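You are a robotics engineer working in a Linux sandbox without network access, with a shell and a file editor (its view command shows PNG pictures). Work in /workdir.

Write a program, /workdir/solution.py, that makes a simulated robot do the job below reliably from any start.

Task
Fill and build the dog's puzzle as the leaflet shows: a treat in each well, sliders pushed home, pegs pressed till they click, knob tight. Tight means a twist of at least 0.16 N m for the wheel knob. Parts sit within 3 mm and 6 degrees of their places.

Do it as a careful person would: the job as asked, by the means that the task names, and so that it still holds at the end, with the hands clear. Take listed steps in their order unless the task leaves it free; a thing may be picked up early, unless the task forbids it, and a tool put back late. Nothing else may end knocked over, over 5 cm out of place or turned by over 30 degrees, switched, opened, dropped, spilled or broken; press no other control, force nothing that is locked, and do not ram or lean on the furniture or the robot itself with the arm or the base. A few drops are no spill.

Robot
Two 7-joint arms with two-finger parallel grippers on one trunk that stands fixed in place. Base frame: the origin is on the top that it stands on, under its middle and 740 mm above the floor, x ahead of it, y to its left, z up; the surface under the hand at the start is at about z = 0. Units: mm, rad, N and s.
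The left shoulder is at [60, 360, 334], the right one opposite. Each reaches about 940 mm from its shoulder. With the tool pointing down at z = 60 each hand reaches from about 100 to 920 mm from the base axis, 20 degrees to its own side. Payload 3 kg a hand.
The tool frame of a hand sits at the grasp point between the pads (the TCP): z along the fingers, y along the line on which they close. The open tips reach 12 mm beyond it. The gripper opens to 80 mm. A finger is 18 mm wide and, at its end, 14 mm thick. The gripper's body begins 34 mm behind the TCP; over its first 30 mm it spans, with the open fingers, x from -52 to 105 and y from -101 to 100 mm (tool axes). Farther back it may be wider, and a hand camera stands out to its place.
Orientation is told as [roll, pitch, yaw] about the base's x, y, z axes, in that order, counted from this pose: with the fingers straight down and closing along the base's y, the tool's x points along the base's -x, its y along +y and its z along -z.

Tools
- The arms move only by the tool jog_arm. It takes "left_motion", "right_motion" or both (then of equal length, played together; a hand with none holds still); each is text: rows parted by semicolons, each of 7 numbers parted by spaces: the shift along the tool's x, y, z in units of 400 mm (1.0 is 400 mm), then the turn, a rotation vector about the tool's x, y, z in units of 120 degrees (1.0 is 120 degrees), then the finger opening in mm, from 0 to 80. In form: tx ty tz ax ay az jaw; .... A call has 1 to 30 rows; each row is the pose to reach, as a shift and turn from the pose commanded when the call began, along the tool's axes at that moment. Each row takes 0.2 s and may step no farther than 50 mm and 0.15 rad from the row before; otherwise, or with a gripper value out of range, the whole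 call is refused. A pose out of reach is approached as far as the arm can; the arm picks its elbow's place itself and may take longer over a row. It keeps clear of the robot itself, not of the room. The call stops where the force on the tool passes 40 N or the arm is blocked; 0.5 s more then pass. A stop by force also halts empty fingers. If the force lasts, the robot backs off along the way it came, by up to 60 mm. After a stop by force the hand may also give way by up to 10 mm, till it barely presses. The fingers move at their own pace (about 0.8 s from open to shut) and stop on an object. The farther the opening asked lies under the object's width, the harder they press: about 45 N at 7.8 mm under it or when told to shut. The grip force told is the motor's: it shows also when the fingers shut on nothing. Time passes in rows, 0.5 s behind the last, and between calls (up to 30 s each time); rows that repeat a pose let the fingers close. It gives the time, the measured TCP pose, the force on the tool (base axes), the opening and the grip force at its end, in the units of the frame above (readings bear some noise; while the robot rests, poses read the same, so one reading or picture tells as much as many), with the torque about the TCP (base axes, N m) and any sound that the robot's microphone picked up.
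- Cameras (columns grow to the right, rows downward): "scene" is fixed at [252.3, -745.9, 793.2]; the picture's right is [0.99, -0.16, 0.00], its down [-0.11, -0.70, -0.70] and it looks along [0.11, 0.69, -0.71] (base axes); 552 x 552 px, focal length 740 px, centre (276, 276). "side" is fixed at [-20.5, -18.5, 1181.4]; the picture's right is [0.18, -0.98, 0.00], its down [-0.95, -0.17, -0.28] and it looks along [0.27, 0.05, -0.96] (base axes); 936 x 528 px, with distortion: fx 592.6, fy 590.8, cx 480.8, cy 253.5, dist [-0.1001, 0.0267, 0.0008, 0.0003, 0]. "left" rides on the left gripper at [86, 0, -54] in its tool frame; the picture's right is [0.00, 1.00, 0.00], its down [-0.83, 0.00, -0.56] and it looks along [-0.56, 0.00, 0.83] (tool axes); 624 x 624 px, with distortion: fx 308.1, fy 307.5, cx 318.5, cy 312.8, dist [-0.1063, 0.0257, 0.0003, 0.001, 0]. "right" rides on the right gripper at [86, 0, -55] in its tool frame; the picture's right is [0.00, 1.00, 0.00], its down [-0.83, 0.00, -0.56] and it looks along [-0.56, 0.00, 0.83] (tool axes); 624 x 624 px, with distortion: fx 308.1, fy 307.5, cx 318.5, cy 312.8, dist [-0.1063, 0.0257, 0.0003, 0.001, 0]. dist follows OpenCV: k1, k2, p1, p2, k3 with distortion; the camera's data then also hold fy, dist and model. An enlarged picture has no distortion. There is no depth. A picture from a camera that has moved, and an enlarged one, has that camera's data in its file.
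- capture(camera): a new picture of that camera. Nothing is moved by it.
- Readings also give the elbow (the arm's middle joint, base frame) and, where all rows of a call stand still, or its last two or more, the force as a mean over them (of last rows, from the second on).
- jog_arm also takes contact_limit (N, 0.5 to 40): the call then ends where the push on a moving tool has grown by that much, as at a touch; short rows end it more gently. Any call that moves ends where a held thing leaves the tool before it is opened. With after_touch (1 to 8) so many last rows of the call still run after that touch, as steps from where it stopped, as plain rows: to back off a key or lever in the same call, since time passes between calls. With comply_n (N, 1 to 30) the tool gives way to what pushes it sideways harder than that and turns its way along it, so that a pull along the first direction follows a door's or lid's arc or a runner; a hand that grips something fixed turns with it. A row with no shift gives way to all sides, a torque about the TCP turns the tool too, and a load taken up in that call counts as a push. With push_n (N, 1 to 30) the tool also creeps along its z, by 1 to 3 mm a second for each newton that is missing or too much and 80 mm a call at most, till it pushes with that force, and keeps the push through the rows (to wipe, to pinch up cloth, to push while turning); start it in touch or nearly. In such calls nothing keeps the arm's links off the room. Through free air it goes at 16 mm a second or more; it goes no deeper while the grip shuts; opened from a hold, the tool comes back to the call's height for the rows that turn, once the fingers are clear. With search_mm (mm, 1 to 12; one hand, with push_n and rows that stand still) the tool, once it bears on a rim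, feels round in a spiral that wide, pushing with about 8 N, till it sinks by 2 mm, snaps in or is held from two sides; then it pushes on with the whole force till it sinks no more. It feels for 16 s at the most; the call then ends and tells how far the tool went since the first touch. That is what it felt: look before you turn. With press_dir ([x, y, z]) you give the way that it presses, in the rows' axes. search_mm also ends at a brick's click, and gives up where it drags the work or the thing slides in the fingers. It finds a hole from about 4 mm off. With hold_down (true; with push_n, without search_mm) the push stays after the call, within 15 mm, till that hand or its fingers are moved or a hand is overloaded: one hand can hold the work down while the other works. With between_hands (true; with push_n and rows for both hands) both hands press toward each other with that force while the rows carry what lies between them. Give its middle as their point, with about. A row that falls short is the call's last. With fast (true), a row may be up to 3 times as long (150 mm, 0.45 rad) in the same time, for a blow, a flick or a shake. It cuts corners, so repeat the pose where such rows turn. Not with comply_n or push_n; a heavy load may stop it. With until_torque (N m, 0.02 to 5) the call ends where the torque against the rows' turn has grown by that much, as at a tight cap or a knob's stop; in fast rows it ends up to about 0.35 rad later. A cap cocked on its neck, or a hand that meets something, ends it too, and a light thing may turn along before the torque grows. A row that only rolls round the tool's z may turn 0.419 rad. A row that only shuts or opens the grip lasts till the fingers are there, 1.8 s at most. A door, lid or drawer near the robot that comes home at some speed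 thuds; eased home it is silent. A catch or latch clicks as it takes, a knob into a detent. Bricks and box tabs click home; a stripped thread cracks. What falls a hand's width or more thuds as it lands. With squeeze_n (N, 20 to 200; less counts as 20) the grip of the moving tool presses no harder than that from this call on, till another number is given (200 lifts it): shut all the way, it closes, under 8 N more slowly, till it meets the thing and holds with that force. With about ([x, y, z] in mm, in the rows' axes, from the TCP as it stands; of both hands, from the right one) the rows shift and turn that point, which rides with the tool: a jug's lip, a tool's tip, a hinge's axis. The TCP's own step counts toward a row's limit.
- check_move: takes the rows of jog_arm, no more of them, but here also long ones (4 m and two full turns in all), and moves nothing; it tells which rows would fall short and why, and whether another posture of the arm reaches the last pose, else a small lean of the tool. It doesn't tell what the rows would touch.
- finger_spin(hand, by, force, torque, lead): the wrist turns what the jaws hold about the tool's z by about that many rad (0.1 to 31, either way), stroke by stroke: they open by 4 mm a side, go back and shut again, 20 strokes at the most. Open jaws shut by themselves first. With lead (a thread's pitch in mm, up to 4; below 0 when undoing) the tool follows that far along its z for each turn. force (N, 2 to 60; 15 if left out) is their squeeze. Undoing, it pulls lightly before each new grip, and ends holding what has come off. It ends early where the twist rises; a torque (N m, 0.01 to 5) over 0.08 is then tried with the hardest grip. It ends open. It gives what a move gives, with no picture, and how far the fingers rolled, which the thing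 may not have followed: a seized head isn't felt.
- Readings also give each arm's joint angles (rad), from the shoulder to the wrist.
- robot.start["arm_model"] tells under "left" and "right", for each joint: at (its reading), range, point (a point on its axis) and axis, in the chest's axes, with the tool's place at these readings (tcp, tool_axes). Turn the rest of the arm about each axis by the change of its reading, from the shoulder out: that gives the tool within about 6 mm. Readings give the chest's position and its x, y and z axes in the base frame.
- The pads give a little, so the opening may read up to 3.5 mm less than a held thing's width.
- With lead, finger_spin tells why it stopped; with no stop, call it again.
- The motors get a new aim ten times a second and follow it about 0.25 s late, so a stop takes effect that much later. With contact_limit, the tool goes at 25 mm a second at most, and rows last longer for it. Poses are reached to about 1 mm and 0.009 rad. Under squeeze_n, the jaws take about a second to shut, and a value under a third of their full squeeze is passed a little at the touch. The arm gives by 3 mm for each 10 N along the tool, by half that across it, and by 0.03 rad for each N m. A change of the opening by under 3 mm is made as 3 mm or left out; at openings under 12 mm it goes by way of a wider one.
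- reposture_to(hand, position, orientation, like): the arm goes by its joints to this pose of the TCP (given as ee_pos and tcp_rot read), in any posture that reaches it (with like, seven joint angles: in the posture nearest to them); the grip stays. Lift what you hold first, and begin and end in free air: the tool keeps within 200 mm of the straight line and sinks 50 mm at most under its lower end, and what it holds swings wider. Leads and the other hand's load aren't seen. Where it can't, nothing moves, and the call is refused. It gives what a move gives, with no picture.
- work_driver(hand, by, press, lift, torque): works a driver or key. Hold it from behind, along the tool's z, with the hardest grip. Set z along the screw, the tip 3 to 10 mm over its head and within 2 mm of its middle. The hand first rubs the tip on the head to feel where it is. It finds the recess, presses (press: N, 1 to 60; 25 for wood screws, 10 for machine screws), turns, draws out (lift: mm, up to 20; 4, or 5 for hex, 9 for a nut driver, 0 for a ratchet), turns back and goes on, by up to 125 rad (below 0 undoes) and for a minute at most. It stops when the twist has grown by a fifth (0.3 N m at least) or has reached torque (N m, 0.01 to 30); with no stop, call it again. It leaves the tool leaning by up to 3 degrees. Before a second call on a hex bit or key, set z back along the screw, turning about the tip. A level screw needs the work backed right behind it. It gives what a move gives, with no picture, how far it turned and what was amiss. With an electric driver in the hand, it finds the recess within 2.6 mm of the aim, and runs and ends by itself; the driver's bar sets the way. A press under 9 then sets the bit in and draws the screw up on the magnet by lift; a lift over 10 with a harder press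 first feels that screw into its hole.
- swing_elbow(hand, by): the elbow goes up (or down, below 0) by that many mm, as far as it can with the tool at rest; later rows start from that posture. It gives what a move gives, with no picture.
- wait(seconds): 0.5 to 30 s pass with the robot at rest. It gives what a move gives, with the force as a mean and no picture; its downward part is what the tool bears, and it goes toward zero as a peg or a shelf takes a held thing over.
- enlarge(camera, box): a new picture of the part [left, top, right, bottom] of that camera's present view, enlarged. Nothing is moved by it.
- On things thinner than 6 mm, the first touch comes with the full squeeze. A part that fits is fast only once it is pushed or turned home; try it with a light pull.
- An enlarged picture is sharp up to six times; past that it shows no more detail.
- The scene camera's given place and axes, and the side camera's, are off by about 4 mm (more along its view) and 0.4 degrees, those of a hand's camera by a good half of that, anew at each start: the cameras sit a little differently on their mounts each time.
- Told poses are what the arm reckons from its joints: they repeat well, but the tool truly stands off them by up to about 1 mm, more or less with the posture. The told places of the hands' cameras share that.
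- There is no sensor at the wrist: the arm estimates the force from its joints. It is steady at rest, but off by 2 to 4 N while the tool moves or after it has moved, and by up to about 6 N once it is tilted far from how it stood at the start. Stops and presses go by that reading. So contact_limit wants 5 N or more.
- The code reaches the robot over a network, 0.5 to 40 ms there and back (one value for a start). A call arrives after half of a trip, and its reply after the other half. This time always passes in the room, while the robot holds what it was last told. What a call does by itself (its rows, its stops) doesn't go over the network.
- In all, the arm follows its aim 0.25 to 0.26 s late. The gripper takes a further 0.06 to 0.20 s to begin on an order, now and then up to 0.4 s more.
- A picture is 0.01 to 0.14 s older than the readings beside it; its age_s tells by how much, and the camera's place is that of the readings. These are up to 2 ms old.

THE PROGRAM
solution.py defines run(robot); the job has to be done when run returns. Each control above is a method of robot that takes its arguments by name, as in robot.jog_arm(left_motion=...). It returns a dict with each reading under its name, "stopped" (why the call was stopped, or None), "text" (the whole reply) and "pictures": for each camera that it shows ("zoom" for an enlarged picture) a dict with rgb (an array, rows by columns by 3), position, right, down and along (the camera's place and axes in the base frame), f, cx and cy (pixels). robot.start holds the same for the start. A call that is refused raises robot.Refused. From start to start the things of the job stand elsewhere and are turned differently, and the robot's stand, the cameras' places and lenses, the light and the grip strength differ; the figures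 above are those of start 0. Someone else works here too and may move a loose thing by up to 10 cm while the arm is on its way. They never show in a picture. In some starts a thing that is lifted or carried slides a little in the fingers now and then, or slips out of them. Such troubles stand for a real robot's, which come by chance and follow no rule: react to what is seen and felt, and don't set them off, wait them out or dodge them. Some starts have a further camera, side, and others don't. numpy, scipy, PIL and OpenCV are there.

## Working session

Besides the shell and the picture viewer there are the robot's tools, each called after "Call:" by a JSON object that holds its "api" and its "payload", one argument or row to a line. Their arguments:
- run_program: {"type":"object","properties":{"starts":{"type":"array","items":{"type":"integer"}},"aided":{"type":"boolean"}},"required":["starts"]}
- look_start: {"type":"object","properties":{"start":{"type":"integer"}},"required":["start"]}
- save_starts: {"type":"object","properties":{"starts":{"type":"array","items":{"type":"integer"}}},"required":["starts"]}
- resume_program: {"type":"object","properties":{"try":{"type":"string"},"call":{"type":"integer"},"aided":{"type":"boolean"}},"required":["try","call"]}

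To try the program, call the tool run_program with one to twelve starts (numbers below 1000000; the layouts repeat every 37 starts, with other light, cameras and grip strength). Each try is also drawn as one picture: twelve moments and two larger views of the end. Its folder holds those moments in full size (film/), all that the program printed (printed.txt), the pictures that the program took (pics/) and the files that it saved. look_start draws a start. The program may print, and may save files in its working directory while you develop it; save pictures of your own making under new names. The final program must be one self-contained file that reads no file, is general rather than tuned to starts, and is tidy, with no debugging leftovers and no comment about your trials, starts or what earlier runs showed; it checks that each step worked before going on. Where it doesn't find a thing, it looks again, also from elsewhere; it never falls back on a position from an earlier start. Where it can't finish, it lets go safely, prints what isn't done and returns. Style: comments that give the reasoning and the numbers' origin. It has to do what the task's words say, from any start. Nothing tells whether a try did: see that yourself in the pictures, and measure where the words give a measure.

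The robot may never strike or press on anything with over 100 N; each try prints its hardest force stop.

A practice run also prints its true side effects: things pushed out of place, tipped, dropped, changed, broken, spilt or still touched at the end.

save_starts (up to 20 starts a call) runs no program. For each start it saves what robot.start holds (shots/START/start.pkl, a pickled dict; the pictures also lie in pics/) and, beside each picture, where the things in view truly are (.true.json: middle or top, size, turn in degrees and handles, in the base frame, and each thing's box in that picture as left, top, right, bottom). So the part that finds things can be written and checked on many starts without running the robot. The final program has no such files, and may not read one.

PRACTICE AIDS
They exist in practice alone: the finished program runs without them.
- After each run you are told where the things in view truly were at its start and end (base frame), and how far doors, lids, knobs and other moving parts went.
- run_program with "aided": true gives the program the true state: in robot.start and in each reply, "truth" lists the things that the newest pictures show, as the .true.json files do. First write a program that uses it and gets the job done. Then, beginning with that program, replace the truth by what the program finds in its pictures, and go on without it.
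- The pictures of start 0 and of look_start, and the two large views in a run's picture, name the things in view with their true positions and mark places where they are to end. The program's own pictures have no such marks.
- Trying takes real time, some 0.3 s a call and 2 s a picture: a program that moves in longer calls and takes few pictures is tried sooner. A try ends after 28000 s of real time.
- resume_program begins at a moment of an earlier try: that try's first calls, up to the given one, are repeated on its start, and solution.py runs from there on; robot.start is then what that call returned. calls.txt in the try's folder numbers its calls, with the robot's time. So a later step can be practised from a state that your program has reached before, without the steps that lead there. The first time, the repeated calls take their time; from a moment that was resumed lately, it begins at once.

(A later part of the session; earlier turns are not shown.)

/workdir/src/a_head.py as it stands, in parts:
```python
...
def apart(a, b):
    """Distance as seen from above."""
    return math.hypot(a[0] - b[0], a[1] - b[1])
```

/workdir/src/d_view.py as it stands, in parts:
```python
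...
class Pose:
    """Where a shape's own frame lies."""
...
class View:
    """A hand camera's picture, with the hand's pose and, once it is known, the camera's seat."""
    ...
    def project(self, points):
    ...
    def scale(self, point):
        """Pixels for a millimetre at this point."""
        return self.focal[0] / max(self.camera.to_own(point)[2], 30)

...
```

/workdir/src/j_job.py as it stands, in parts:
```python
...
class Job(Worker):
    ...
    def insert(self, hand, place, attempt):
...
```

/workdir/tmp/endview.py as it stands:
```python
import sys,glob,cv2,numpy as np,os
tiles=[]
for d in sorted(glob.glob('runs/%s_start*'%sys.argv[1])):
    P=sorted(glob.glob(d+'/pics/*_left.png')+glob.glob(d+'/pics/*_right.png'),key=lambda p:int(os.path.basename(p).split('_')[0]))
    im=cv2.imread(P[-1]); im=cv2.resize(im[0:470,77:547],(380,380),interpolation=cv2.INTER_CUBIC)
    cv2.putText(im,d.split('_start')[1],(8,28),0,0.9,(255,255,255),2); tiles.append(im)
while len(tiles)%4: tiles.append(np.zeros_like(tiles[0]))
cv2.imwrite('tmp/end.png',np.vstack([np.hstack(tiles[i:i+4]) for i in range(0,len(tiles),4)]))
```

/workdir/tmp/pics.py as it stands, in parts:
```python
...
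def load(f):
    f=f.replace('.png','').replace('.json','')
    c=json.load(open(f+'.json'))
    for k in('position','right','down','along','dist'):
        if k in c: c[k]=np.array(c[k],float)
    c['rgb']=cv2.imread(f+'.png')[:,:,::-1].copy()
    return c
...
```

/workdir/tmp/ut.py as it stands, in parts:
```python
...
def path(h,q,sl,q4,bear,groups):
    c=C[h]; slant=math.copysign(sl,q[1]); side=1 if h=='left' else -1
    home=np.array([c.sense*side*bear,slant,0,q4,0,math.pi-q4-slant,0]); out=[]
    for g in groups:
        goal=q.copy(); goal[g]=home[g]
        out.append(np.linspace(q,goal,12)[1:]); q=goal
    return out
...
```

Call:
{"api": "run_program", "payload": {
  "starts": [1030,1031,1032,1033,1034,1035,1036,1037,1038,1039,1040,1041]
}}

```text
start 1030: the program ran to its end; ended at 650 s after 524 calls; force stops 1, the hardest at 40 N; side effects: none; picture: runs/054_start1030/film.png
truly, at the start (base frame, mm): puzzle board middle [388.0, -30.0, 37.0], turned -90.0 degrees; round dog treat middle [308.0, 362.0, 16.0], turned 162.0 degrees; round dog treat middle [486.0, 297.0, 8.0], turned 87.0 degrees; round dog treat middle [329.0, 158.0, 8.0], turned 58.0 degrees; round dog treat middle [576.0, 369.0, 8.0], turned -107.0 degrees; round dog treat middle [195.0, 190.0, 8.0], turned 143.0 degrees; round dog treat middle [237.0, 65.0, 8.0], turned -155.0 degrees; round dog treat middle [535.0, 53.0, 8.0], turned 81.0 degrees; round dog treat middle [423.0, 299.0, 8.0], turned 72.0 degrees; window wheel middle [451.0, 207.0, 11.0], turned -104.0 degrees; wheel collar middle [404.0, 436.0, 5.0], turned -21.0 degrees; puzzle slider middle [232.0, -150.0, 14.0], turned -93.0 degrees; puzzle slider middle [392.0, -442.0, 14.0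], turned 100.0 degrees; red cone middle [286.0, -244.0, 21.0], turned 4.0 degrees; yellow cone middle [557.0, -150.0, 21.0], turned 7.0 degrees; blue cone middle [201.0, -40.0, 21.0], turned 45.0 degrees
truly, at the end (base frame, mm): puzzle board middle [387.0, -30.0, 37.0], turned -90.0 degrees; round dog treat middle [324.0, -84.0, 16.0], turned -131.0 degrees; round dog treat middle [412.0, -56.0, 16.0], turned 87.0 degrees; round dog treat middle [449.0, -147.0, 16.0], turned 13.0 degrees; round dog treat middle [457.0, -31.0, 16.0], turned -132.0 degrees; round dog treat middle [322.0, -30.0, 16.0], turned 98.0 degrees; round dog treat middle [323.0, 24.0, 16.0], turned -155.0 degrees; round dog treat middle [411.0, -4.0, 16.0], turned 67.0 degrees; round dog treat middle [449.0, 89.0, 16.0], turned 42.0 degrees; window wheel middle [427.0, -30.0, 42.0], turned -92.0 degrees; wheel collar middle [427.0, -30.0, 58.0], turned -81.0 degrees; puzzle slider middle [450.0, 89.0, 45.0], turned -90.0 degrees; puzzle slider middle [450.0, -148.0, 45.0], turned 90.0 degrees; red cone middle [323.0, 24.0, 45.0], turned 18.0 degrees; yellow cone middle [323.0, -30.0, 45.0], turned -83.0 degrees; blue cone middle [323.0, -84.0, 45.0], turned 60.0 degrees
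The puzzle is filled and built.

start 1031: the program ran to its end; ended at 637 s after 499 calls; force stops 0; side effects: none; picture: runs/054_start1031/film.png
truly, at the start (base frame, mm): puzzle board middle [246.0, -2.0, 37.0], turned -6.0 degrees; round dog treat middle [390.0, 434.0, 8.0], turned 179.0 degrees; round dog treat middle [650.0, 284.0, 8.0], turned 127.0 degrees; round dog treat middle [239.0, 455.0, 8.0], turned -136.0 degrees; round dog treat middle [483.0, 111.0, 8.0], turned -170.0 degrees; round dog treat middle [504.0, 456.0, 8.0], turned 14.0 degrees; round dog treat middle [305.0, 455.0, 8.0], turned -35.0 degrees; round dog treat middle [302.0, 220.0, 16.0], turned -50.0 degrees; round dog treat middle [481.0, 8.0, 8.0], turned 120.0 degrees; window wheel middle [466.0, 206.0, 11.0], turned -94.0 degrees; wheel collar middle [592.0, 288.0, 5.0], turned -88.0 degrees; puzzle slider middle [305.0, -211.0, 14.0], turned -54.0 degrees; puzzle slider middle [494.0, -172.0, 14.0], turned -123.0 degrees; red cone middle [187.0, -321.0, 21.0], turned 84.0 degrees; yellow cone middle [309.0, -297.0, 21.0], turned -41.0 degrees; blue cone middle [257.0, -427.0, 21.0], turned -52.0 degrees
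truly, at the end (base frame, mm): puzzle board middle [246.0, -4.0, 37.0], turned -6.0 degrees; round dog treat middle [137.0, 71.0, 16.0], turned 107.0 degrees; round dog treat middle [184.0, -62.0, 16.0], turned 70.0 degrees; round dog treat middle [294.0, -72.0, 16.0], turned 29.0 degrees; round dog treat middle [223.0, 24.0, 16.0], turned 176.0 degrees; round dog treat middle [370.0, 46.0, 16.0], turned -43.0 degrees; round dog treat middle [240.0, -66.0, 16.0], turned -128.0 degrees; round dog treat middle [254.0, 67.0, 16.0], turned -67.0 degrees; round dog treat middle [275.0, 18.0, 16.0], turned 90.0 degrees; window wheel middle [251.0, 37.0, 42.0], turned -6.0 degrees; wheel collar middle [251.0, 36.0, 58.0], turned -135.0 degrees; puzzle slider middle [371.0, 45.0, 45.0], turned -6.0 degrees; puzzle slider middle [136.0, 71.0, 45.0], turned 174.0 degrees; red cone middle [186.0, -61.0, 45.0], turned 24.0 degrees; yellow cone middle [240.0, -67.0, 45.0], turned -41.0 degrees; blue cone middle [293.0, -73.0, 45.0], turned -128.0 degrees
The puzzle is filled and built.

start 1032: the program ran to its end; ended at 730 s after 562 calls; force stops 1, the hardest at 40 N; side effects: none; picture: runs/054_start1032/film.png
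truly, at the start (base frame, mm): puzzle board middle [378.0, 31.0, 37.0], turned 84.0 degrees; round dog treat middle [411.0, 367.0, 8.0], turned 63.0 degrees; round dog treat middle [525.0, 268.0, 8.0], turned -84.0 degrees; round dog treat middle [114.0, 63.0, 8.0], turned -98.0 degrees; round dog treat middle [271.0, 487.0, 8.0], turned 126.0 degrees; round dog treat middle [267.0, 305.0, 16.0], turned -1.0 degrees; round dog treat middle [533.0, 367.0, 8.0], turned 32.0 degrees; round dog treat middle [456.0, 461.0, 8.0], turned 33.0 degrees; window wheel middle [423.0, 266.0, 11.0], turned -89.0 degrees; wheel collar middle [490.0, 523.0, 5.0], turned -100.0 degrees; puzzle slider middle [205.0, -477.0, 14.0], turned -30.0 degrees; puzzle slider middle [132.0, -224.0, 14.0], turned 90.0 degrees; red cone middle [561.0, -265.0, 21.0], turned -34.0 degrees; yellow cone middle [466.0, -377.0, 21.0], turned -16.0 degrees; blue cone middle [351.0, -327.0, 21.0], turned -119.0 degrees; wheel knob middle [597.0, 304.0, 10.0], turned -10.0 degrees
truly, at the end (base frame, mm): puzzle board middle [376.0, 31.0, 37.0], turned 84.0 degrees; round dog treat middle [303.0, -81.0, 16.0], turned 4.0 degrees; round dog treat middle [306.0, 38.0, 16.0], turned -85.0 degrees; round dog treat middle [326.0, 153.0, 16.0], turned -51.0 degrees; round dog treat middle [445.0, 78.0, 16.0], turned 37.0 degrees; round dog treat middle [435.0, -29.0, 16.0], turned -62.0 degrees; round dog treat middle [349.0, 7.0, 16.0], turned -27.0 degrees; round dog treat middle [354.0, 59.0, 16.0], turned 3.0 degrees; window wheel middle [337.0, 35.0, 42.0], turned 85.0 degrees; wheel collar middle [337.0, 35.0, 58.0], turned -176.0 degrees; puzzle slider middle [303.0, -81.0, 45.0], turned 84.0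 degrees; puzzle slider middle [325.0, 155.0, 45.0], turned 84.0 degrees; red cone middle [434.0, -29.0, 45.0], turned -3.0 degrees; yellow cone middle [440.0, 24.0, 45.0], turned 134.0 degrees; blue cone middle [445.0, 78.0, 45.0], turned -44.0 degrees; wheel knob middle [336.0, 35.0, 72.0], turned -49.0 degrees
treat 8: no hand can take the treat where it lies
treat 8: the treat is no longer where it was seen
The puzzle is filled and built.

start 1033: the program ran to its end; ended at 688 s after 554 calls; force stops 0; side effects: none; picture: runs/054_start1033/film.png
truly, at the start (base frame, mm): puzzle board middle [388.0, 170.0, 37.0], turned -90.0 degrees; round dog treat middle [371.0, 622.0, 8.0], turned 78.0 degrees; round dog treat middle [176.0, 190.0, 8.0], turned -153.0 degrees; round dog treat middle [552.0, 240.0, 8.0], turned -149.0 degrees; round dog treat middle [335.0, 565.0, 16.0], turned -44.0 degrees; round dog treat middle [552.0, 353.0, 8.0], turned -81.0 degrees; round dog treat middle [360.0, 442.0, 16.0], turned 2.0 degrees; round dog treat middle [205.0, 321.0, 8.0], turned -144.0 degrees; round dog treat middle [407.0, 412.0, 8.0], turned 50.0 degrees; window wheel middle [566.0, 484.0, 11.0], turned 24.0 degrees; wheel collar middle [566.0, 661.0, 5.0], turned 53.0 degrees; puzzle slider middle [464.0, -213.0, 14.0], turned 111.0 degrees; puzzle slider middle [113.0, -182.0, 14.0], turned 75.0 degrees; red cone middle [361.0, -205.0, 21.0], turned -62.0 degrees; yellow cone middle [211.0, 133.0, 21.0], turned -4.0 degrees; blue cone middle [241.0, 6.0, 21.0], turned 166.0 degrees
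truly, at the end (base frame, mm): puzzle board middle [388.0, 170.0, 37.0], turned -90.0 degrees; round dog treat middle [412.0, 144.0, 16.0], turned 47.0 degrees; round dog treat middle [324.0, 224.0, 16.0], turned -138.0 degrees; round dog treat middle [459.0, 170.0, 16.0], turned -151.0 degrees; round dog treat middle [450.0, 289.0, 16.0], turned -87.0 degrees; round dog treat middle [413.0, 197.0, 16.0], turned -109.0 degrees; round dog treat middle [324.0, 170.0, 16.0], turned -41.0 degrees; round dog treat middle [325.0, 115.0, 16.0], turned 141.0 degrees; round dog treat middle [450.0, 52.0, 16.0], turned 5.0 degrees; window wheel middle [428.0, 170.0, 42.0], turned -90.0 degrees; wheel collar middle [428.0, 170.0, 58.0], turned 10.0 degrees; puzzle slider middle [451.0, 288.0, 45.0], turned 90.0 degrees; puzzle slider middle [451.0, 52.0, 45.0], turned 90.0 degrees; red cone middle [324.0, 224.0, 45.0], turned -47.0 degrees; yellow cone middle [324.0, 170.0, 45.0], turned 11.0 degrees; blue cone middle [324.0, 116.0, 45.0], turned 166.0 degrees
The puzzle is filled and built.

start 1034: the program ran to its end; ended at 720 s after 577 calls; force stops 0; side effects: none; picture: runs/054_start1034/film.png
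truly, at the start (base frame, mm): puzzle board middle [370.0, 167.0, 37.0], turned -85.0 degrees; round dog treat middle [184.0, 442.0, 8.0], turned -33.0 degrees; round dog treat middle [234.0, 634.0, 8.0], turned 161.0 degrees; round dog treat middle [291.0, 677.0, 8.0], turned 102.0 degrees; round dog treat middle [425.0, 513.0, 8.0], turned -30.0 degrees; round dog treat middle [479.0, 574.0, 11.0], turned -116.0 degrees; round dog treat middle [377.0, 631.0, 8.0], turned -35.0 degrees; round dog treat middle [141.0, 501.0, 8.0], turned -33.0 degrees; round dog treat middle [640.0, 613.0, 8.0], turned 95.0 degrees; window wheel middle [570.0, 476.0, 11.0], turned -93.0 degrees; wheel collar middle [497.0, 563.0, 5.0], turned 134.0 degrees; puzzle slider middle [185.0, 128.0, 14.0], turned -11.0 degrees; puzzle slider middle [366.0, -42.0, 14.0], turned -5.0 degrees; red cone middle [84.0, -39.0, 21.0], turned -20.0 degrees; yellow cone middle [566.0, 17.0, 21.0], turned 136.0 degrees; blue cone middle [186.0, -121.0, 21.0], turned -131.0 degrees
truly, at the end (base frame, mm): puzzle board middle [372.0, 165.0, 37.0], turned -85.0 degrees; round dog treat middle [307.0, 159.0, 16.0], turned -151.0 degrees; round dog treat middle [445.0, 55.0, 16.0], turned 57.0 degrees; round dog treat middle [422.0, 288.0, 16.0], turned 27.0 degrees; round dog treat middle [442.0, 172.0, 16.0], turned -60.0 degrees; round dog treat middle [315.0, 106.0, 16.0], turned 48.0 degrees; round dog treat middle [393.0, 194.0, 16.0], turned -109.0 degrees; round dog treat middle [303.0, 214.0, 16.0], turned -138.0 degrees; round dog treat middle [399.0, 140.0, 16.0], turned 35.0 degrees; window wheel middle [412.0, 169.0, 42.0], turned -85.0 degrees; wheel collar middle [411.0, 169.0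, 58.0], turned 59.0 degrees; puzzle slider middle [423.0, 289.0, 45.0], turned -84.0 degrees; puzzle slider middle [445.0, 54.0, 45.0], turned 96.0 degrees; red cone middle [303.0, 213.0, 45.0], turned 24.0 degrees; yellow cone middle [308.0, 159.0, 45.0], turned 166.0 degrees; blue cone middle [313.0, 106.0, 45.0], turned -86.0 degrees
The puzzle is filled and built.

start 1035: the program ran to its end; ended at 803 s after 610 calls; force stops 0; side effects: none; picture: runs/054_start1035/film.png
truly, at the start (base frame, mm): puzzle board middle [422.0, -51.0, 37.0], turned -74.0 degrees; round dog treat middle [172.0, 203.0, 8.0], turned 106.0 degrees; round dog treat middle [245.0, 311.0, 11.0], turned 88.0 degrees; round dog treat middle [451.0, 340.0, 8.0], turned 64.0 degrees; round dog treat middle [578.0, 367.0, 8.0], turned 90.0 degrees; round dog treat middle [226.0, 156.0, 8.0], turned 25.0 degrees; round dog treat middle [212.0, 407.0, 8.0], turned 94.0 degrees; round dog treat middle [363.0, 408.0, 16.0], turned -22.0 degrees; round dog treat middle [207.0, 274.0, 8.0], turned -53.0 degrees; window wheel middle [499.0, 225.0, 11.0], turned -37.0 degrees; wheel collar middle [407.0, 488.0, 5.0], turned -8.0 degrees; puzzle slider middle [205.0, -64.0, 14.0], turned 31.0 degrees; puzzle slider middle [224.0, -299.0, 14.0], turned 29.0 degrees; red cone middle [321.0, -400.0, 21.0], turned 179.0 degrees; yellow cone middle [418.0, -281.0, 21.0], turned 26.0 degrees; blue cone middle [638.0, -343.0, 21.0], turned -32.0 degrees
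truly, at the end (base frame, mm): puzzle board middle [422.0, -52.0, 37.0], turned -75.0 degrees; round dog treat middle [451.0, 77.0, 16.0], turned 61.0 degrees; round dog treat middle [376.0, -121.0, 16.0], turned 168.0 degrees; round dog treat middle [439.0, -20.0, 16.0], turned 4.0 degrees; round dog treat middle [490.0, -33.0, 16.0], turned 86.0 degrees; round dog treat middle [453.0, -72.0, 16.0], turned -19.0 degrees; round dog treat middle [361.0, -68.0, 16.0], turned 3.0 degrees; round dog treat middle [514.0, -150.0, 16.0], turned -80.0 degrees; round dog treat middle [347.0, -17.0, 16.0], turned -101.0 degrees; window wheel middle [461.0, -41.0, 42.0], turned -75.0 degrees; wheel collar middle [461.0, -41.0, 58.0], turned -83.0 degrees; puzzle slider middle [451.0, 78.0, 45.0], turned 105.0 degrees; puzzle slider middle [515.0, -149.0, 45.0], turned -75.0 degrees; red cone middle [346.0, -18.0, 45.0], turned -106.0 degrees; yellow cone middle [361.0, -69.0, 45.0], turned 41.0 degrees; blue cone middle [375.0, -121.0, 45.0], turned 13.0 degrees
wheel: the wheel stays 40.5 mm above its seat
The puzzle is filled and built.

start 1036: the program ran to its end; ended at 688 s after 570 calls; force stops 0; side effects: none; picture: runs/054_start1036/film.png
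truly, at the start (base frame, mm): puzzle board middle [388.0, 20.0, 37.0], turned -90.0 degrees; round dog treat middle [565.0, 262.0, 8.0], turned 44.0 degrees; round dog treat middle [369.0, 200.0, 11.0], turned -3.0 degrees; round dog treat middle [570.0, 71.0, 8.0], turned 163.0 degrees; round dog treat middle [139.0, 262.0, 8.0], turned -97.0 degrees; round dog treat middle [184.0, 343.0, 8.0], turned -36.0 degrees; round dog treat middle [479.0, 378.0, 8.0], turned -174.0 degrees; round dog treat middle [214.0, 102.0, 8.0], turned 12.0 degrees; round dog treat middle [234.0, 54.0, 8.0], turned 79.0 degrees; window wheel middle [479.0, 261.0, 11.0], turned -86.0 degrees; wheel collar middle [576.0, 531.0, 5.0], turned -65.0 degrees; puzzle slider middle [537.0, -69.0, 14.0], turned -169.0 degrees; puzzle slider middle [378.0, -194.0, 14.0], turned 78.0 degrees; red cone middle [554.0, -333.0, 21.0], turned 95.0 degrees; yellow cone middle [538.0, -207.0, 21.0], turned 9.0 degrees; blue cone middle [296.0, -319.0, 21.0], turned 71.0 degrees
truly, at the end (base frame, mm): puzzle board middle [387.0, 17.0, 37.0], turned -89.0 degrees; round dog treat middle [411.0, -10.0, 16.0], turned -45.0 degrees; round dog treat middle [324.0, -37.0, 16.0], turned 72.0 degrees; round dog treat middle [411.0, 45.0, 16.0], turned 134.0 degrees; round dog treat middle [322.0, 71.0, 16.0], turned -115.0 degrees; round dog treat middle [323.0, 18.0, 16.0], turned -124.0 degrees; round dog treat middle [458.0, 18.0, 16.0], turned 172.0 degrees; round dog treat middle [451.0, -100.0, 16.0], turned -17.0 degrees; round dog treat middle [448.0, 136.0, 16.0], turned 63.0 degrees; window wheel middle [427.0, 17.0, 42.0], turned -89.0 degrees; wheel collar middle [426.0, 18.0, 58.0],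 turned -138.0 degrees; puzzle slider middle [447.0, 135.0, 45.0], turned -89.0 degrees; puzzle slider middle [451.0, -100.0, 45.0], turned 91.0 degrees; red cone middle [322.0, 70.0, 45.0], turned 140.0 degrees; yellow cone middle [322.0, 16.0, 45.0], turned -7.0 degrees; blue cone middle [324.0, -38.0, 45.0], turned 26.0 degrees
second peg: the peg can't be put there as it is held
The puzzle is filled and built.

start 1037: the program ran to its end; ended at 653 s after 510 calls; force stops 0; side effects: none; picture: runs/054_start1037/film.png
truly, at the start (base frame, mm): puzzle board middle [424.0, -146.0, 37.0], turned 93.0 degrees; round dog treat middle [259.0, -33.0, 8.0], turned 102.0 degrees; round dog treat middle [212.0, 256.0, 8.0], turned 18.0 degrees; round dog treat middle [438.0, 69.0, 8.0], turned -86.0 degrees; round dog treat middle [98.0, 89.0, 8.0], turned -178.0 degrees; round dog treat middle [197.0, 76.0, 8.0], turned -42.0 degrees; round dog treat middle [115.0, 215.0, 8.0], turned -63.0 degrees; round dog treat middle [205.0, -127.0, 8.0], turned -42.0 degrees; round dog treat middle [280.0, 196.0, 11.0], turned -96.0 degrees; window wheel middle [526.0, 98.0, 11.0], turned -83.0 degrees; wheel collar middle [585.0, 197.0, 5.0], turned 162.0 degrees; puzzle slider middle [151.0, -170.0, 14.0], turned 84.0 degrees; puzzle slider middle [248.0, -190.0, 14.0], turned -161.0 degrees; red cone middle [261.0, -585.0, 21.0], turned -5.0 degrees; yellow cone middle [411.0, -442.0, 21.0], turned -172.0 degrees; blue cone middle [298.0, -506.0, 21.0], turned -25.0 degrees
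truly, at the end (base frame, mm): puzzle board middle [422.0, -146.0, 37.0], turned 93.0 degrees; round dog treat middle [352.0, -151.0, 16.0], turned 161.0 degrees; round dog treat middle [490.0, -197.0, 16.0], turned 4.0 degrees; round dog treat middle [398.0, -174.0, 16.0], turned -116.0 degrees; round dog treat middle [366.0, -266.0, 16.0], turned -43.0 degrees; round dog treat middle [487.0, -142.0, 16.0], turned -3.0 degrees; round dog treat middle [396.0, -121.0, 16.0], turned -12.0 degrees; round dog treat middle [484.0, -89.0, 16.0], turned -155.0 degrees; window wheel middle [382.0, -149.0, 42.0], turned 93.0 degrees; wheel collar middle [383.0, -148.0, 58.0], turned 163.0 degrees; puzzle slider middle [354.0, -32.0, 45.0], turned 93.0 degrees; puzzle slider middle [366.0, -267.0, 45.0], turned -87.0 degrees; red cone middle [489.0, -197.0, 45.0], turned 40.0 degrees; yellow cone middle [486.0, -143.0, 45.0], turned -112.0 degrees; blue cone middle [483.0, -89.0, 45.0], turned 50.0 degrees; wheel knob middle [382.0, -149.0, 72.0], turned 48.0 degrees
The puzzle is filled and built.

start 1038: the program ran to its end; ended at 690 s after 555 calls; force stops 0; side effects: none; picture: runs/054_start1038/film.png
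truly, at the start (base frame, mm): puzzle board middle [355.0, -122.0, 37.0], turned -87.0 degrees; round dog treat middle [513.0, 141.0, 17.0], turned -33.0 degrees; round dog treat middle [141.0, 116.0, 8.0], turned 117.0 degrees; round dog treat middle [173.0, -66.0, 8.0], turned -64.0 degrees; round dog treat middle [367.0, 288.0, 8.0], turned -101.0 degrees; round dog treat middle [487.0, 209.0, 8.0], turned 98.0 degrees; round dog treat middle [85.0, -117.0, 8.0], turned -19.0 degrees; round dog treat middle [383.0, 219.0, 8.0], turned 44.0 degrees; round dog treat middle [157.0, -165.0, 8.0], turned -150.0 degrees; window wheel middle [416.0, 116.0, 11.0], turned -91.0 degrees; wheel collar middle [511.0, 147.0, 5.0], turned -124.0 degrees; puzzle slider middle [205.0, -342.0, 14.0], turned 92.0 degrees; puzzle slider middle [504.0, -481.0, 14.0], turned -121.0 degrees; red cone middle [489.0, -339.0, 21.0], turned 93.0 degrees; yellow cone middle [340.0, -516.0, 21.0], turned -112.0 degrees; blue cone middle [402.0, -491.0, 21.0], turned -10.0 degrees
truly, at the end (base frame, mm): puzzle board middle [356.0, -124.0, 37.0], turned -87.0 degrees; round dog treat middle [383.0, -150.0, 16.0], turned 12.0 degrees; round dog treat middle [423.0, -238.0, 16.0], turned 41.0 degrees; round dog treat middle [289.0, -73.0, 16.0], turned -50.0 degrees; round dog treat middle [411.0, -4.0, 16.0], turned -131.0 degrees; round dog treat middle [427.0, -120.0, 16.0], turned 53.0 degrees; round dog treat middle [294.0, -181.0, 16.0], turned -5.0 degrees; round dog treat middle [379.0, -96.0, 16.0], turned -31.0 degrees; round dog treat middle [292.0, -127.0, 16.0], turned -121.0 degrees; window wheel middle [397.0, -121.0, 42.0], turned -86.0 degrees; wheel collar middle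 [396.0, -121.0, 58.0], turned -154.0 degrees; puzzle slider middle [425.0, -239.0, 45.0], turned 93.0 degrees; puzzle slider middle [413.0, -2.0, 45.0], turned -87.0 degrees; red cone middle [290.0, -73.0, 45.0], turned 63.0 degrees; yellow cone middle [293.0, -127.0, 45.0], turned -22.0 degrees; blue cone middle [295.0, -181.0, 45.0], turned 5.0 degrees
looking round: a camera doesn't make out its own fingers
The puzzle is filled and built.

start 1039: the program ran to its end; ended at 655 s after 523 calls; force stops 0; side effects: none; picture: runs/054_start1039/film.png
truly, at the start (base frame, mm): puzzle board middle [401.0, -50.0, 37.0], turned -87.0 degrees; round dog treat middle [405.0, 430.0, 8.0], turned 5.0 degrees; round dog treat middle [179.0, 157.0, 8.0], turned 87.0 degrees; round dog treat middle [270.0, 203.0, 8.0], turned 100.0 degrees; round dog treat middle [568.0, 54.0, 8.0], turned -133.0 degrees; round dog treat middle [339.0, 193.0, 16.0], turned -136.0 degrees; round dog treat middle [305.0, 374.0, 16.0], turned 89.0 degrees; round dog treat middle [544.0, 188.0, 8.0], turned -167.0 degrees; round dog treat middle [510.0, 148.0, 8.0], turned 95.0 degrees; window wheel middle [617.0, 315.0, 11.0], turned -101.0 degrees; wheel collar middle [590.0, 192.0, 5.0], turned 90.0 degrees; puzzle slider middle [199.0, -210.0, 14.0], turned -172.0 degrees; puzzle slider middle [340.0, -347.0, 14.0], turned 1.0 degrees; red cone middle [571.0, -230.0, 21.0], turned -81.0 degrees; yellow cone middle [185.0, -307.0, 21.0], turned 155.0 degrees; blue cone middle [244.0, -84.0, 21.0], turned 156.0 degrees
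truly, at the end (base frame, mm): puzzle board middle [399.0, -50.0, 37.0], turned -86.0 degrees; round dog treat middle [335.0, -54.0, 16.0], turned -68.0 degrees; round dog treat middle [453.0, 72.0, 16.0], turned 57.0 degrees; round dog treat middle [468.0, -163.0, 16.0], turned 54.0 degrees; round dog treat middle [470.0, -47.0, 16.0], turned -132.0 degrees; round dog treat middle [333.0, 0.0, 16.0], turned -58.0 degrees; round dog treat middle [340.0, -108.0, 16.0], turned 29.0 degrees; round dog treat middle [423.0, -22.0, 16.0], turned 164.0 degrees; round dog treat middle [426.0, -76.0, 16.0], turned 96.0 degrees; window wheel middle [440.0, -47.0, 42.0], turned -87.0 degrees; wheel collar middle [440.0, -48.0, 58.0], turned 46.0 degrees; puzzle slider middle [469.0, -164.0, 45.0], turned -86.0 degrees; puzzle slider middle [454.0, 71.0, 45.0], turned -86.0 degrees; red cone middle [333.0, 0.0, 45.0], turned -51.0 degrees; yellow cone middle [335.0, -54.0, 45.0], turned 50.0 degrees; blue cone middle [339.0, -108.0, 45.0], turned 171.0 degrees
treat 5: the treat is no longer where it was seen
The puzzle is filled and built.

start 1040: the program ran to its end; ended at 762 s after 613 calls; force stops 1, the hardest at 40 N; side effects: none; picture: runs/054_start1040/film.png
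truly, at the start (base frame, mm): puzzle board middle [388.0, -30.0, 37.0], turned -90.0 degrees; round dog treat middle [137.0, 134.0, 8.0], turned -4.0 degrees; round dog treat middle [246.0, 232.0, 8.0], turned -10.0 degrees; round dog treat middle [191.0, 295.0, 8.0], turned 153.0 degrees; round dog treat middle [287.0, 163.0, 8.0], turned -47.0 degrees; round dog treat middle [369.0, 319.0, 16.0], turned 116.0 degrees; round dog treat middle [176.0, -37.0, 8.0], turned 39.0 degrees; round dog treat middle [543.0, 108.0, 8.0], turned -174.0 degrees; round dog treat middle [537.0, -80.0, 8.0], turned 96.0 degrees; window wheel middle [477.0, 254.0, 11.0], turned 97.0 degrees; wheel collar middle [570.0, 372.0, 5.0], turned -171.0 degrees; puzzle slider middle [288.0, -359.0, 14.0], turned 104.0 degrees; puzzle slider middle [153.0, -249.0, 14.0], turned -17.0 degrees; red cone middle [327.0, -441.0, 21.0], turned -41.0 degrees; yellow cone middle [209.0, -175.0, 21.0], turned 131.0 degrees; blue cone middle [301.0, -289.0, 21.0], turned -62.0 degrees
truly, at the end (base frame, mm): puzzle board middle [386.0, -30.0, 37.0], turned -89.0 degrees; round dog treat middle [450.0, -146.0, 16.0], turned -64.0 degrees; round dog treat middle [323.0, -31.0, 16.0], turned -54.0 degrees; round dog treat middle [323.0, -84.0, 16.0], turned -88.0 degrees; round dog treat middle [447.0, 89.0, 16.0], turned -77.0 degrees; round dog treat middle [323.0, 24.0, 16.0], turned 117.0 degrees; round dog treat middle [412.0, -2.0, 16.0], turned 69.0 degrees; round dog treat middle [457.0, -29.0, 16.0], turned -158.0 degrees; round dog treat middle [410.0, -57.0, 16.0], turned 141.0 degrees; window wheel middle [426.0, -30.0, 42.0], turned -92.0 degrees; wheel collar middle [426.0, -29.0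, 58.0], turned 127.0 degrees; puzzle slider middle [448.0, 88.0, 45.0], turned 91.0 degrees; puzzle slider middle [449.0, -147.0, 45.0], turned 91.0 degrees; red cone middle [322.0, 24.0, 45.0], turned 34.0 degrees; yellow cone middle [323.0, -30.0, 45.0], turned 145.0 degrees; blue cone middle [322.0, -85.0, 45.0], turned -77.0 degrees
second slider: the left hand can't come down there
The puzzle is filled and built.

start 1041: the program ran to its end; ended at 771 s after 574 calls; force stops 1, the hardest at 40 N; side effects: none; picture: runs/054_start1041/film.png
truly, at the start (base frame, mm): puzzle board middle [334.0, -189.0, 37.0], turned -2.0 degrees; round dog treat middle [330.0, 188.0, 16.0], turned 17.0 degrees; round dog treat middle [311.0, 45.0, 8.0], turned 105.0 degrees; round dog treat middle [560.0, -49.0, 8.0], turned 176.0 degrees; round dog treat middle [229.0, 222.0, 8.0], turned -152.0 degrees; round dog treat middle [253.0, -8.0, 8.0], turned 0.0 degrees; round dog treat middle [403.0, -31.0, 8.0], turned 144.0 degrees; round dog treat middle [574.0, 112.0, 8.0], turned 75.0 degrees; round dog treat middle [121.0, 127.0, 8.0], turned -88.0 degrees; window wheel middle [463.0, 59.0, 11.0], turned -97.0 degrees; wheel collar middle [510.0, -50.0, 5.0], turned -90.0 degrees; puzzle slider middle [391.0, -478.0, 14.0], turned 77.0 degrees; puzzle slider middle [570.0, -316.0, 14.0], turned -163.0 degrees; red cone middle [174.0, -509.0, 21.0], turned 103.0 degrees; yellow cone middle [442.0, -540.0, 21.0], turned 101.0 degrees; blue cone middle [277.0, -381.0, 21.0], turned -39.0 degrees
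truly, at the end (base frame, mm): puzzle board middle [329.0, -185.0, 37.0], turned -1.0 degrees; round dog treat middle [331.0, -114.0, 16.0], turned 106.0 degrees; round dog treat middle [213.0, -121.0, 16.0], turned 146.0 degrees; round dog treat middle [383.0, -251.0, 16.0], turned -47.0 degrees; round dog treat middle [303.0, -159.0, 16.0], turned 60.0 degrees; round dog treat middle [356.0, -161.0, 16.0], turned 102.0 degrees; round dog treat middle [448.0, -125.0, 16.0], turned 42.0 degrees; round dog treat middle [328.0, -250.0, 16.0], turned -29.0 degrees; window wheel middle [330.0, -146.0, 42.0], turned -2.0 degrees; wheel collar middle [330.0, -146.0, 58.0], turned -105.0 degrees; puzzle slider middle [213.0, -120.0, 45.0], turned -1.0 degrees; puzzle slider middle [448.0, -126.0, 45.0], turned 178.0 degrees; red cone middle [273.0, -248.0, 45.0], turned 117.0 degrees; yellow cone middle [327.0, -249.0, 45.0], turned 146.0 degrees; blue cone middle [381.0, -251.0, 45.0], turned -9.0 degrees; wheel knob middle [330.0, -145.0, 72.0], turned -148.0 degrees
wheel: the wheel slipped out of the fingers
second slider: the slider stays 6.6 mm above its seat
first peg: the peg stays 3.1 mm above its seat
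The puzzle is filled and built.
```

```bash
cd /workdir; cmp solution.py tmp/solution_clean_1340.py && echo same; python3 tmp/tol.py <<'E' | sed 's/np.float64//g'
1030|387 -30 -90|t 324 -84,t 412 -56,t 449 -147,t 457 -31,t 322 -30,t 323 24,t 411 -4,t 449 89,w 427 -30 -92,c 427 -30,s 450 89 -90,s 450 -148 90,r 323 24,y 323 -30,b 323 -84
1031|246 -4 -6|t 137 71,t 184 -62,t 294 -72,t 223 24,t 370 46,t 240 -66,t 254 67,t 275 18,w 251 37 -6,c 251 36,s 371 45 -6,s 136 71 174,r 186 -61,y 240 -67,b 293 -73
1032|376 31 84|t 303 -81,t 306 38,t 326 153,t 445 78,t 435 -29,t 349 7,t 354 59,w 337 35 85,c 337 35,s 303 -81 84,s 325 155 84,r 434 -29,y 440 24,b 445 78,k 336 35
1033|388 170 -90|t 412 144,t 324 224,t 459 170,t 450 289,t 413 197,t 324 170,t 325 115,t 450 52,w 428 170 -90,c 428 170,s 451 288 90,s 451 52 90,r 324 224,y 324 170,b 324 116
1034|372 165 -85|t 307 159,t 445 55,t 422 288,t 442 172,t 315 106,t 393 194,t 303 214,t 399 140,w 412 169 -85,c 411 169,s 423 289 -84,s 445 54 96,r 303 213,y 308 159,b 313 106
1035|422 -52 -75|t 451 77,t 376 -121,t 439 -20,t 490 -33,t 453 -72,t 361 -68,t 514 -150,t 347 -17,w 461 -41 -75,c 461 -41,s 451 78 105,s 515 -149 -75,r 346 -18,y 361 -69,b 375 -121
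1036|387 17 -89|t 411 -10,t 324 -37,t 411 45,t 322 71,t 323 18,t 458 18,t 451 -100,t 448 136,w 427 17 -89,c 426 18,s 447 135 -89,s 451 -100 91,r 322 70,y 322 16,b 324 -38
1037|422 -146 93|t 352 -151,t 490 -197,t 398 -174,t 366 -266,t 487 -142,t 396 -121,t 484 -89,w 382 -149 93,c 383 -148,s 354 -32 93,s 366 -267 -87,r 489 -197,y 486 -143,b 483 -89,k 382 -149
1038|356 -124 -87|t 383 -150,t 423 -238,t 289 -73,t 411 -4,t 427 -120,t 294 -181,t 379 -96,t 292 -127,w 397 -121 -86,c 396 -121,s 425 -239 93,s 413 -2 -87,r 290 -73,y 293 -127,b 295 -181
1039|399 -50 -86|t 335 -54,t 453 72,t 468 -163,t 470 -47,t 333 0,t 340 -108,t 423 -22,t 426 -76,w 440 -47 -87,c 440 -48,s 469 -164 -86,s 454 71 -86,r 333 0,y 335 -54,b 339 -108
1040|386 -30 -89|t 450 -146,t 323 -31,t 323 -84,t 447 89,t 323 24,t 412 -2,t 457 -29,t 410 -57,w 426 -30 -92,c 426 -29,s 448 88 91,s 449 -147 91,r 322 24,y 323 -30,b 322 -85
1041|329 -185 -1|t 331 -114,t 213 -121,t 383 -251,t 303 -159,t 356 -161,t 448 -125,t 328 -250,w 330 -146 -2,c 330 -146,s 213 -120 -1,s 448 -126 178,r 273 -248,y 327 -249,b 381 -251,k 330 -145
E
python3 tmp/endview.py 054
```

```text
same
1030 {'t': 1.5, 'w': 0.1, 'c': 0.1, 's': 1.5, 'r': 0.1, 'y': 0.1, 'b': 0.1} turns [(-2.1), (-0.1), (-0.1)]
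1031 {'t': 2.3, 'w': 1.3, 'c': 0.5, 's': 1.1, 'r': 1.0, 'y': 1.4, 'b': 0.9} turns [(0.5), (0.5), (0.5)]
1032 {'t': 1.5, 'w': 0.8, 'c': 0.8, 's': 0.8, 'r': 0.5, 'y': 0.9, 'b': 0.6, 'k': 0.2} turns [(0.5), (-0.5), (-0.5)]
1033 {'t': 1.4, 'w': 0, 'c': 0, 's': 1.0, 'r': 0, 'y': 0, 'b': 0} turns [(0.0), (0.0), (0.0)]
1034 {'t': 1.8, 'w': 0.2, 'c': 0.8, 's': 0.8, 'r': 0.4, 'y': 0.3, 'b': 1.0} turns [(-0.5), (0.5), (0.5)]
1035 {'t': 1.5, 'w': 0.6, 'c': 0.6, 's': 1.7, 'r': 0.9, 'y': 0.7, 'b': 0.3} turns [(-0.5), (-0.5), (-0.5)]
1036 {'t': 1.9, 'w': 0.6, 'c': 1.1, 's': 0.9, 'r': 0.2, 'y': 1.0, 'b': 0.2} turns [(0.2), (0.2), (0.2)]
1037 {'t': 1.5, 'w': 0.8, 'c': 1.0, 's': 0.6, 'r': 0.6, 'y': 0.5, 'b': 0.4, 'k': 0.8} turns [(-0.1), (-0.1), (-0.1)]
1038 {'t': 1.3, 'w': 1.4, 'c': 0.9, 's': 1.6, 'r': 0.9, 'y': 1.0, 'b': 0.3} turns [(1.0), (-0.0), (-0.0)]
1039 {'t': 1.5, 'w': 1.2, 'c': 1.2, 's': 0.8, 'r': 1.2, 'y': 0.1, 'b': 0.6} turns [(-0.6), (0.5), (0.5)]
1040 {'t': 2.0, 'w': 0.3, 'c': 0.7, 's': 1.2, 'r': 0.7, 'y': 1.1, 'b': 0.6} turns [(-2.5), (0.5), (0.5)]
1041 {'t': 1.8, 'w': 1.0, 'c': 1.0, 's': 0.5, 'r': 0.6, 'y': 0.4, 'b': 0.7, 'k': 0} turns [(-0.6), (0.5), (-0.6)]
```

View /workdir/tmp/end.png

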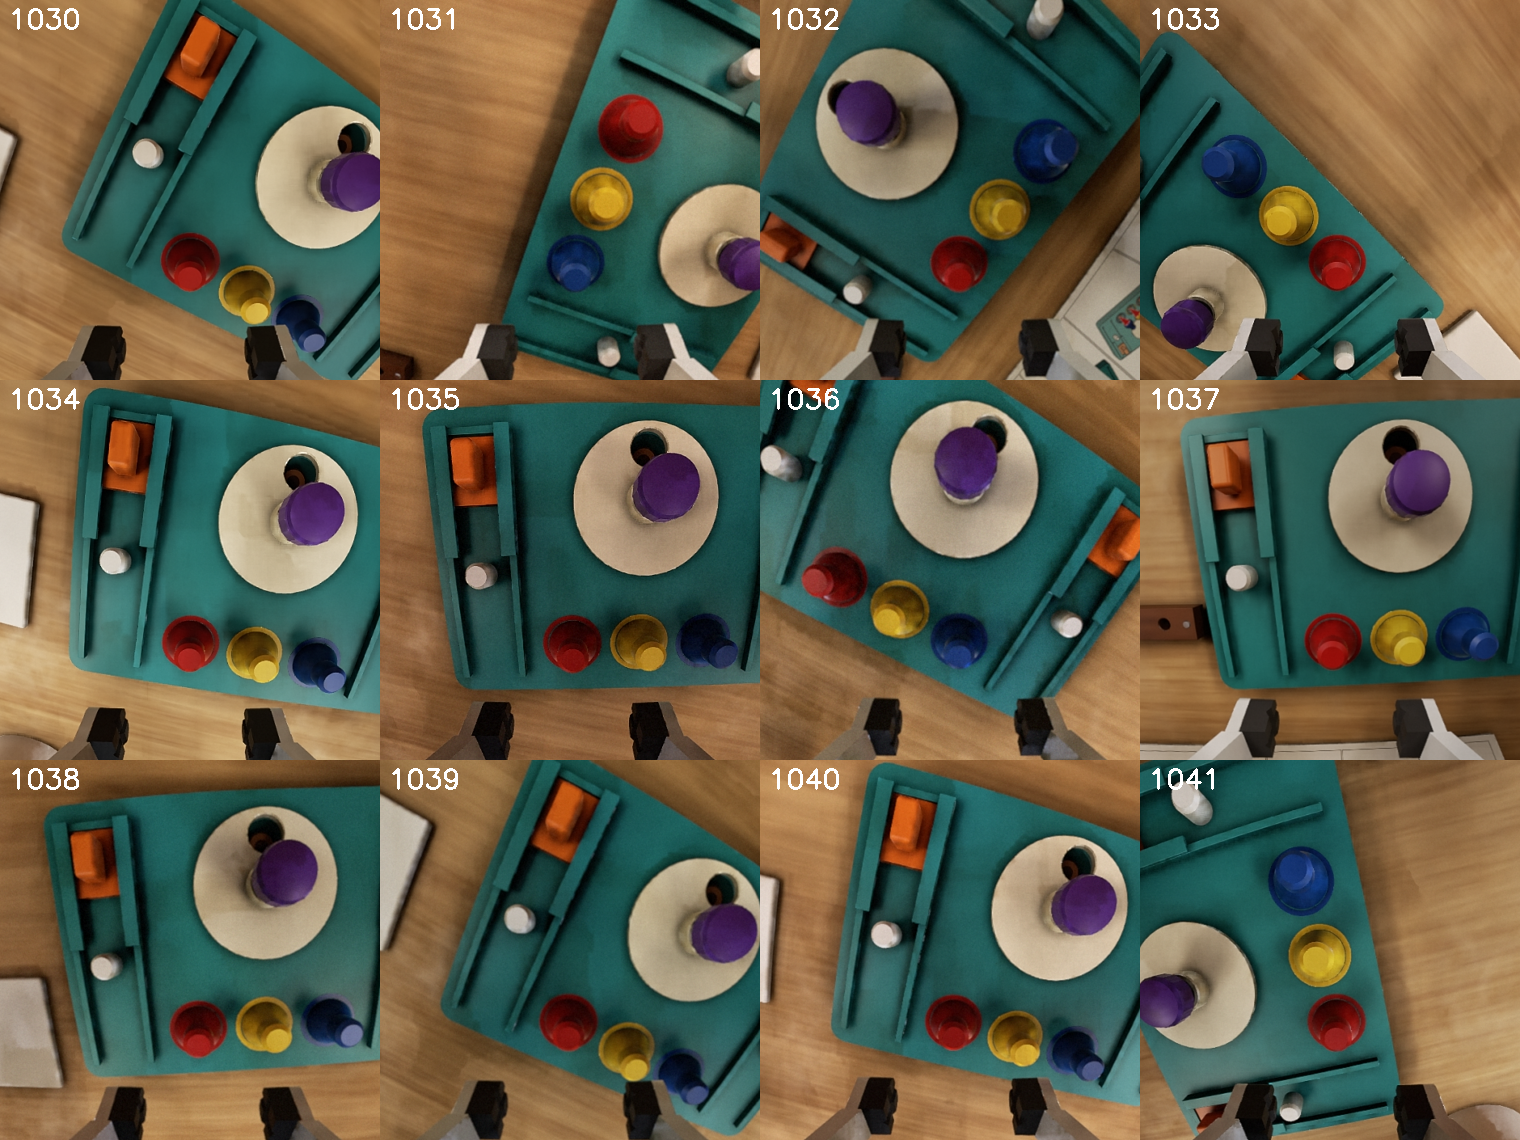

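```bash
cd /workdir; cat > tmp/well.py <<'E'
import sys,glob,json,os,math,numpy as np,cv2
sys.path.insert(0,'/workdir'); import solution as S
C=np.array([[0,1,0],[-0.829,0,-0.559],[-0.559,0,0.829]]).T
rows=[]
for st,xy in ((1032,(440,24)),(1037,(354,-31)),(1041,(274,-249))):
    d=f'runs/054_start{st}'
    P=sorted(glob.glob(d+'/pics/*_left.png')+glob.glob(d+'/pics/*_right.png'),key=lambda p:int(os.path.basename(p).split('_')[0]))
    good=[]
    for p in P:
        j=json.load(open(p[:-4]+'.json')); pos=np.array(j['position'])
        if S.apart(pos,xy)>0.45*(pos[2]-30) or pos[2]>300: continue
        j['rgb']=cv2.imread(p)[...,::-1].copy()
        A=np.array([j[k] for k in('right','down','along')]).T@C.T
        v=S.View(j,S.Pose(pos-A@[86,0,-54],A),30)
        q=np.array([*xy,28.]); u=v.project(q); r=int(38*v.scale(q))
        if min(u)<r or max(u)>623-r: continue
        im=cv2.resize(j['rgb'][int(u[1])-r:int(u[1])+r,int(u[0])-r:int(u[0])+r,::-1],(190,190),interpolation=cv2.INTER_CUBIC)
        cv2.putText(im,f"{st} {os.path.basename(p).split('_')[0]}",(4,18),0,0.55,(255,255,255),2); good.append(im)
    pick=[good[k] for k in np.linspace(0,len(good)-1,8).astype(int)]
    rows.append(np.hstack(pick))
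cv2.imwrite('tmp/v.png',np.vstack(rows))
E
python3 tmp/well.py; grep -n "def camera_seat" -A32 src/*.py | cut -d- -f3-; sed -n 72,100p src/h_plan.py; ls runs/054_start1038/pics | head -30 | grep png | tr '\n' ' '; grep -h "^\[.*seat " runs/0[45]*/log.txt | awk '{print $NF}' | sort -n | tr '\n' ' '
```

```text
src/d_view.py:261:def camera_seat(view):
    """Where the camera sits in the tool's frame.

    Its told place is off by about 2 mm. Measured against the fingers, most of the error of its
    told axes drops out as well, since the work is about as far off as they are.
    """
    view.free[:] = 1
    freedom = shifts(*2.5 * view.tool.axes.T)
    tool, score = fit([view], OpenFingers(), view.tool, freedom, (7, 3, 1.5))
    if score < 0.6:
        raise Trouble("a camera doesn't make out its own fingers")
    return tool.to_own(view.camera.middle)

        return float(rolled[1]) if rolled else 0.0, "twist" in (reply["stopped"] or "")

    def developed(self, picture):
        view = View(picture, self.tool, self.gap, self.seat)
        view.labels = label_materials(view, self.wood)
        return view

    def look(self, gauge=False):
        """A picture. One of the table, with the fingers wide open, can also gauge the camera."""
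        picture = self.link.call("capture", camera=self.name)["pictures"][self.name]
        self.track()  # what is seen counts from the measured pose, and so must the next move
        if gauge:
            self.seat = camera_seat(View(picture, self.tool, self.gap))
            self.wood = wood_tone(View(picture, self.tool, self.gap, self.seat))
        return self.developed(picture)

    def zoom(self, view, point, shape):
        """An enlarged picture round a point of a view just taken, with room for a shape."""
        size = min(view.free.shape)
        reach = np.linalg.norm(shape.hull, axis=1).max() + 18
        half = int(np.clip(reach * view.scale(point), size / 12, size / 2))  # sharp up to 6 times
        u, v = np.clip(view.project(point), half, size - half).astype(int).tolist()
        reply = self.link.call("enlarge", camera=self.name,
                               box=[u - half, v - half, u + half, v + half])
        return self.developed(reply["pictures"]["zoom"])


MARGINS = (2, 4, 8, 15)  # sideways room round the hand; things are located to about 1 mm
MARGIN_COSTS = np.array([1.5, 0.6, 0.2, 0.0])[:, None]
000_left.png 000_right.png 000_scene.png 000_side.png 005_left.png 011_right.png 017_left.png 022_right.png 026_right.png 027_zoom.png 028_zoom.png 029_zoom.png 030_zoom.png 031_zoom.png 032_zoom.png 0.75 0.76 0.78 0.79 0.82 0.85 0.85 0.85 0.86 0.86 0.86 0.86 0.86 0.86 0.88 0.88 0.88 0.88 0.88 0.88 0.88 0.88 0.88 0.89 0.89 0.89 0.89 0.89 0.89 0.89 0.89 0.9 0.9 0.9 0.9 0.91 0.91 0.91 0.91 0.91 0.91 0.91 0.91 0.91 0.92 0.92 0.92 0.92 0.92 0.92 0.93 0.93 0.93 0.93 0.93 0.93 0.94 0.94 0.94 0.95 0.95 0.95 0.95 0.96 0.96 0.96 
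```

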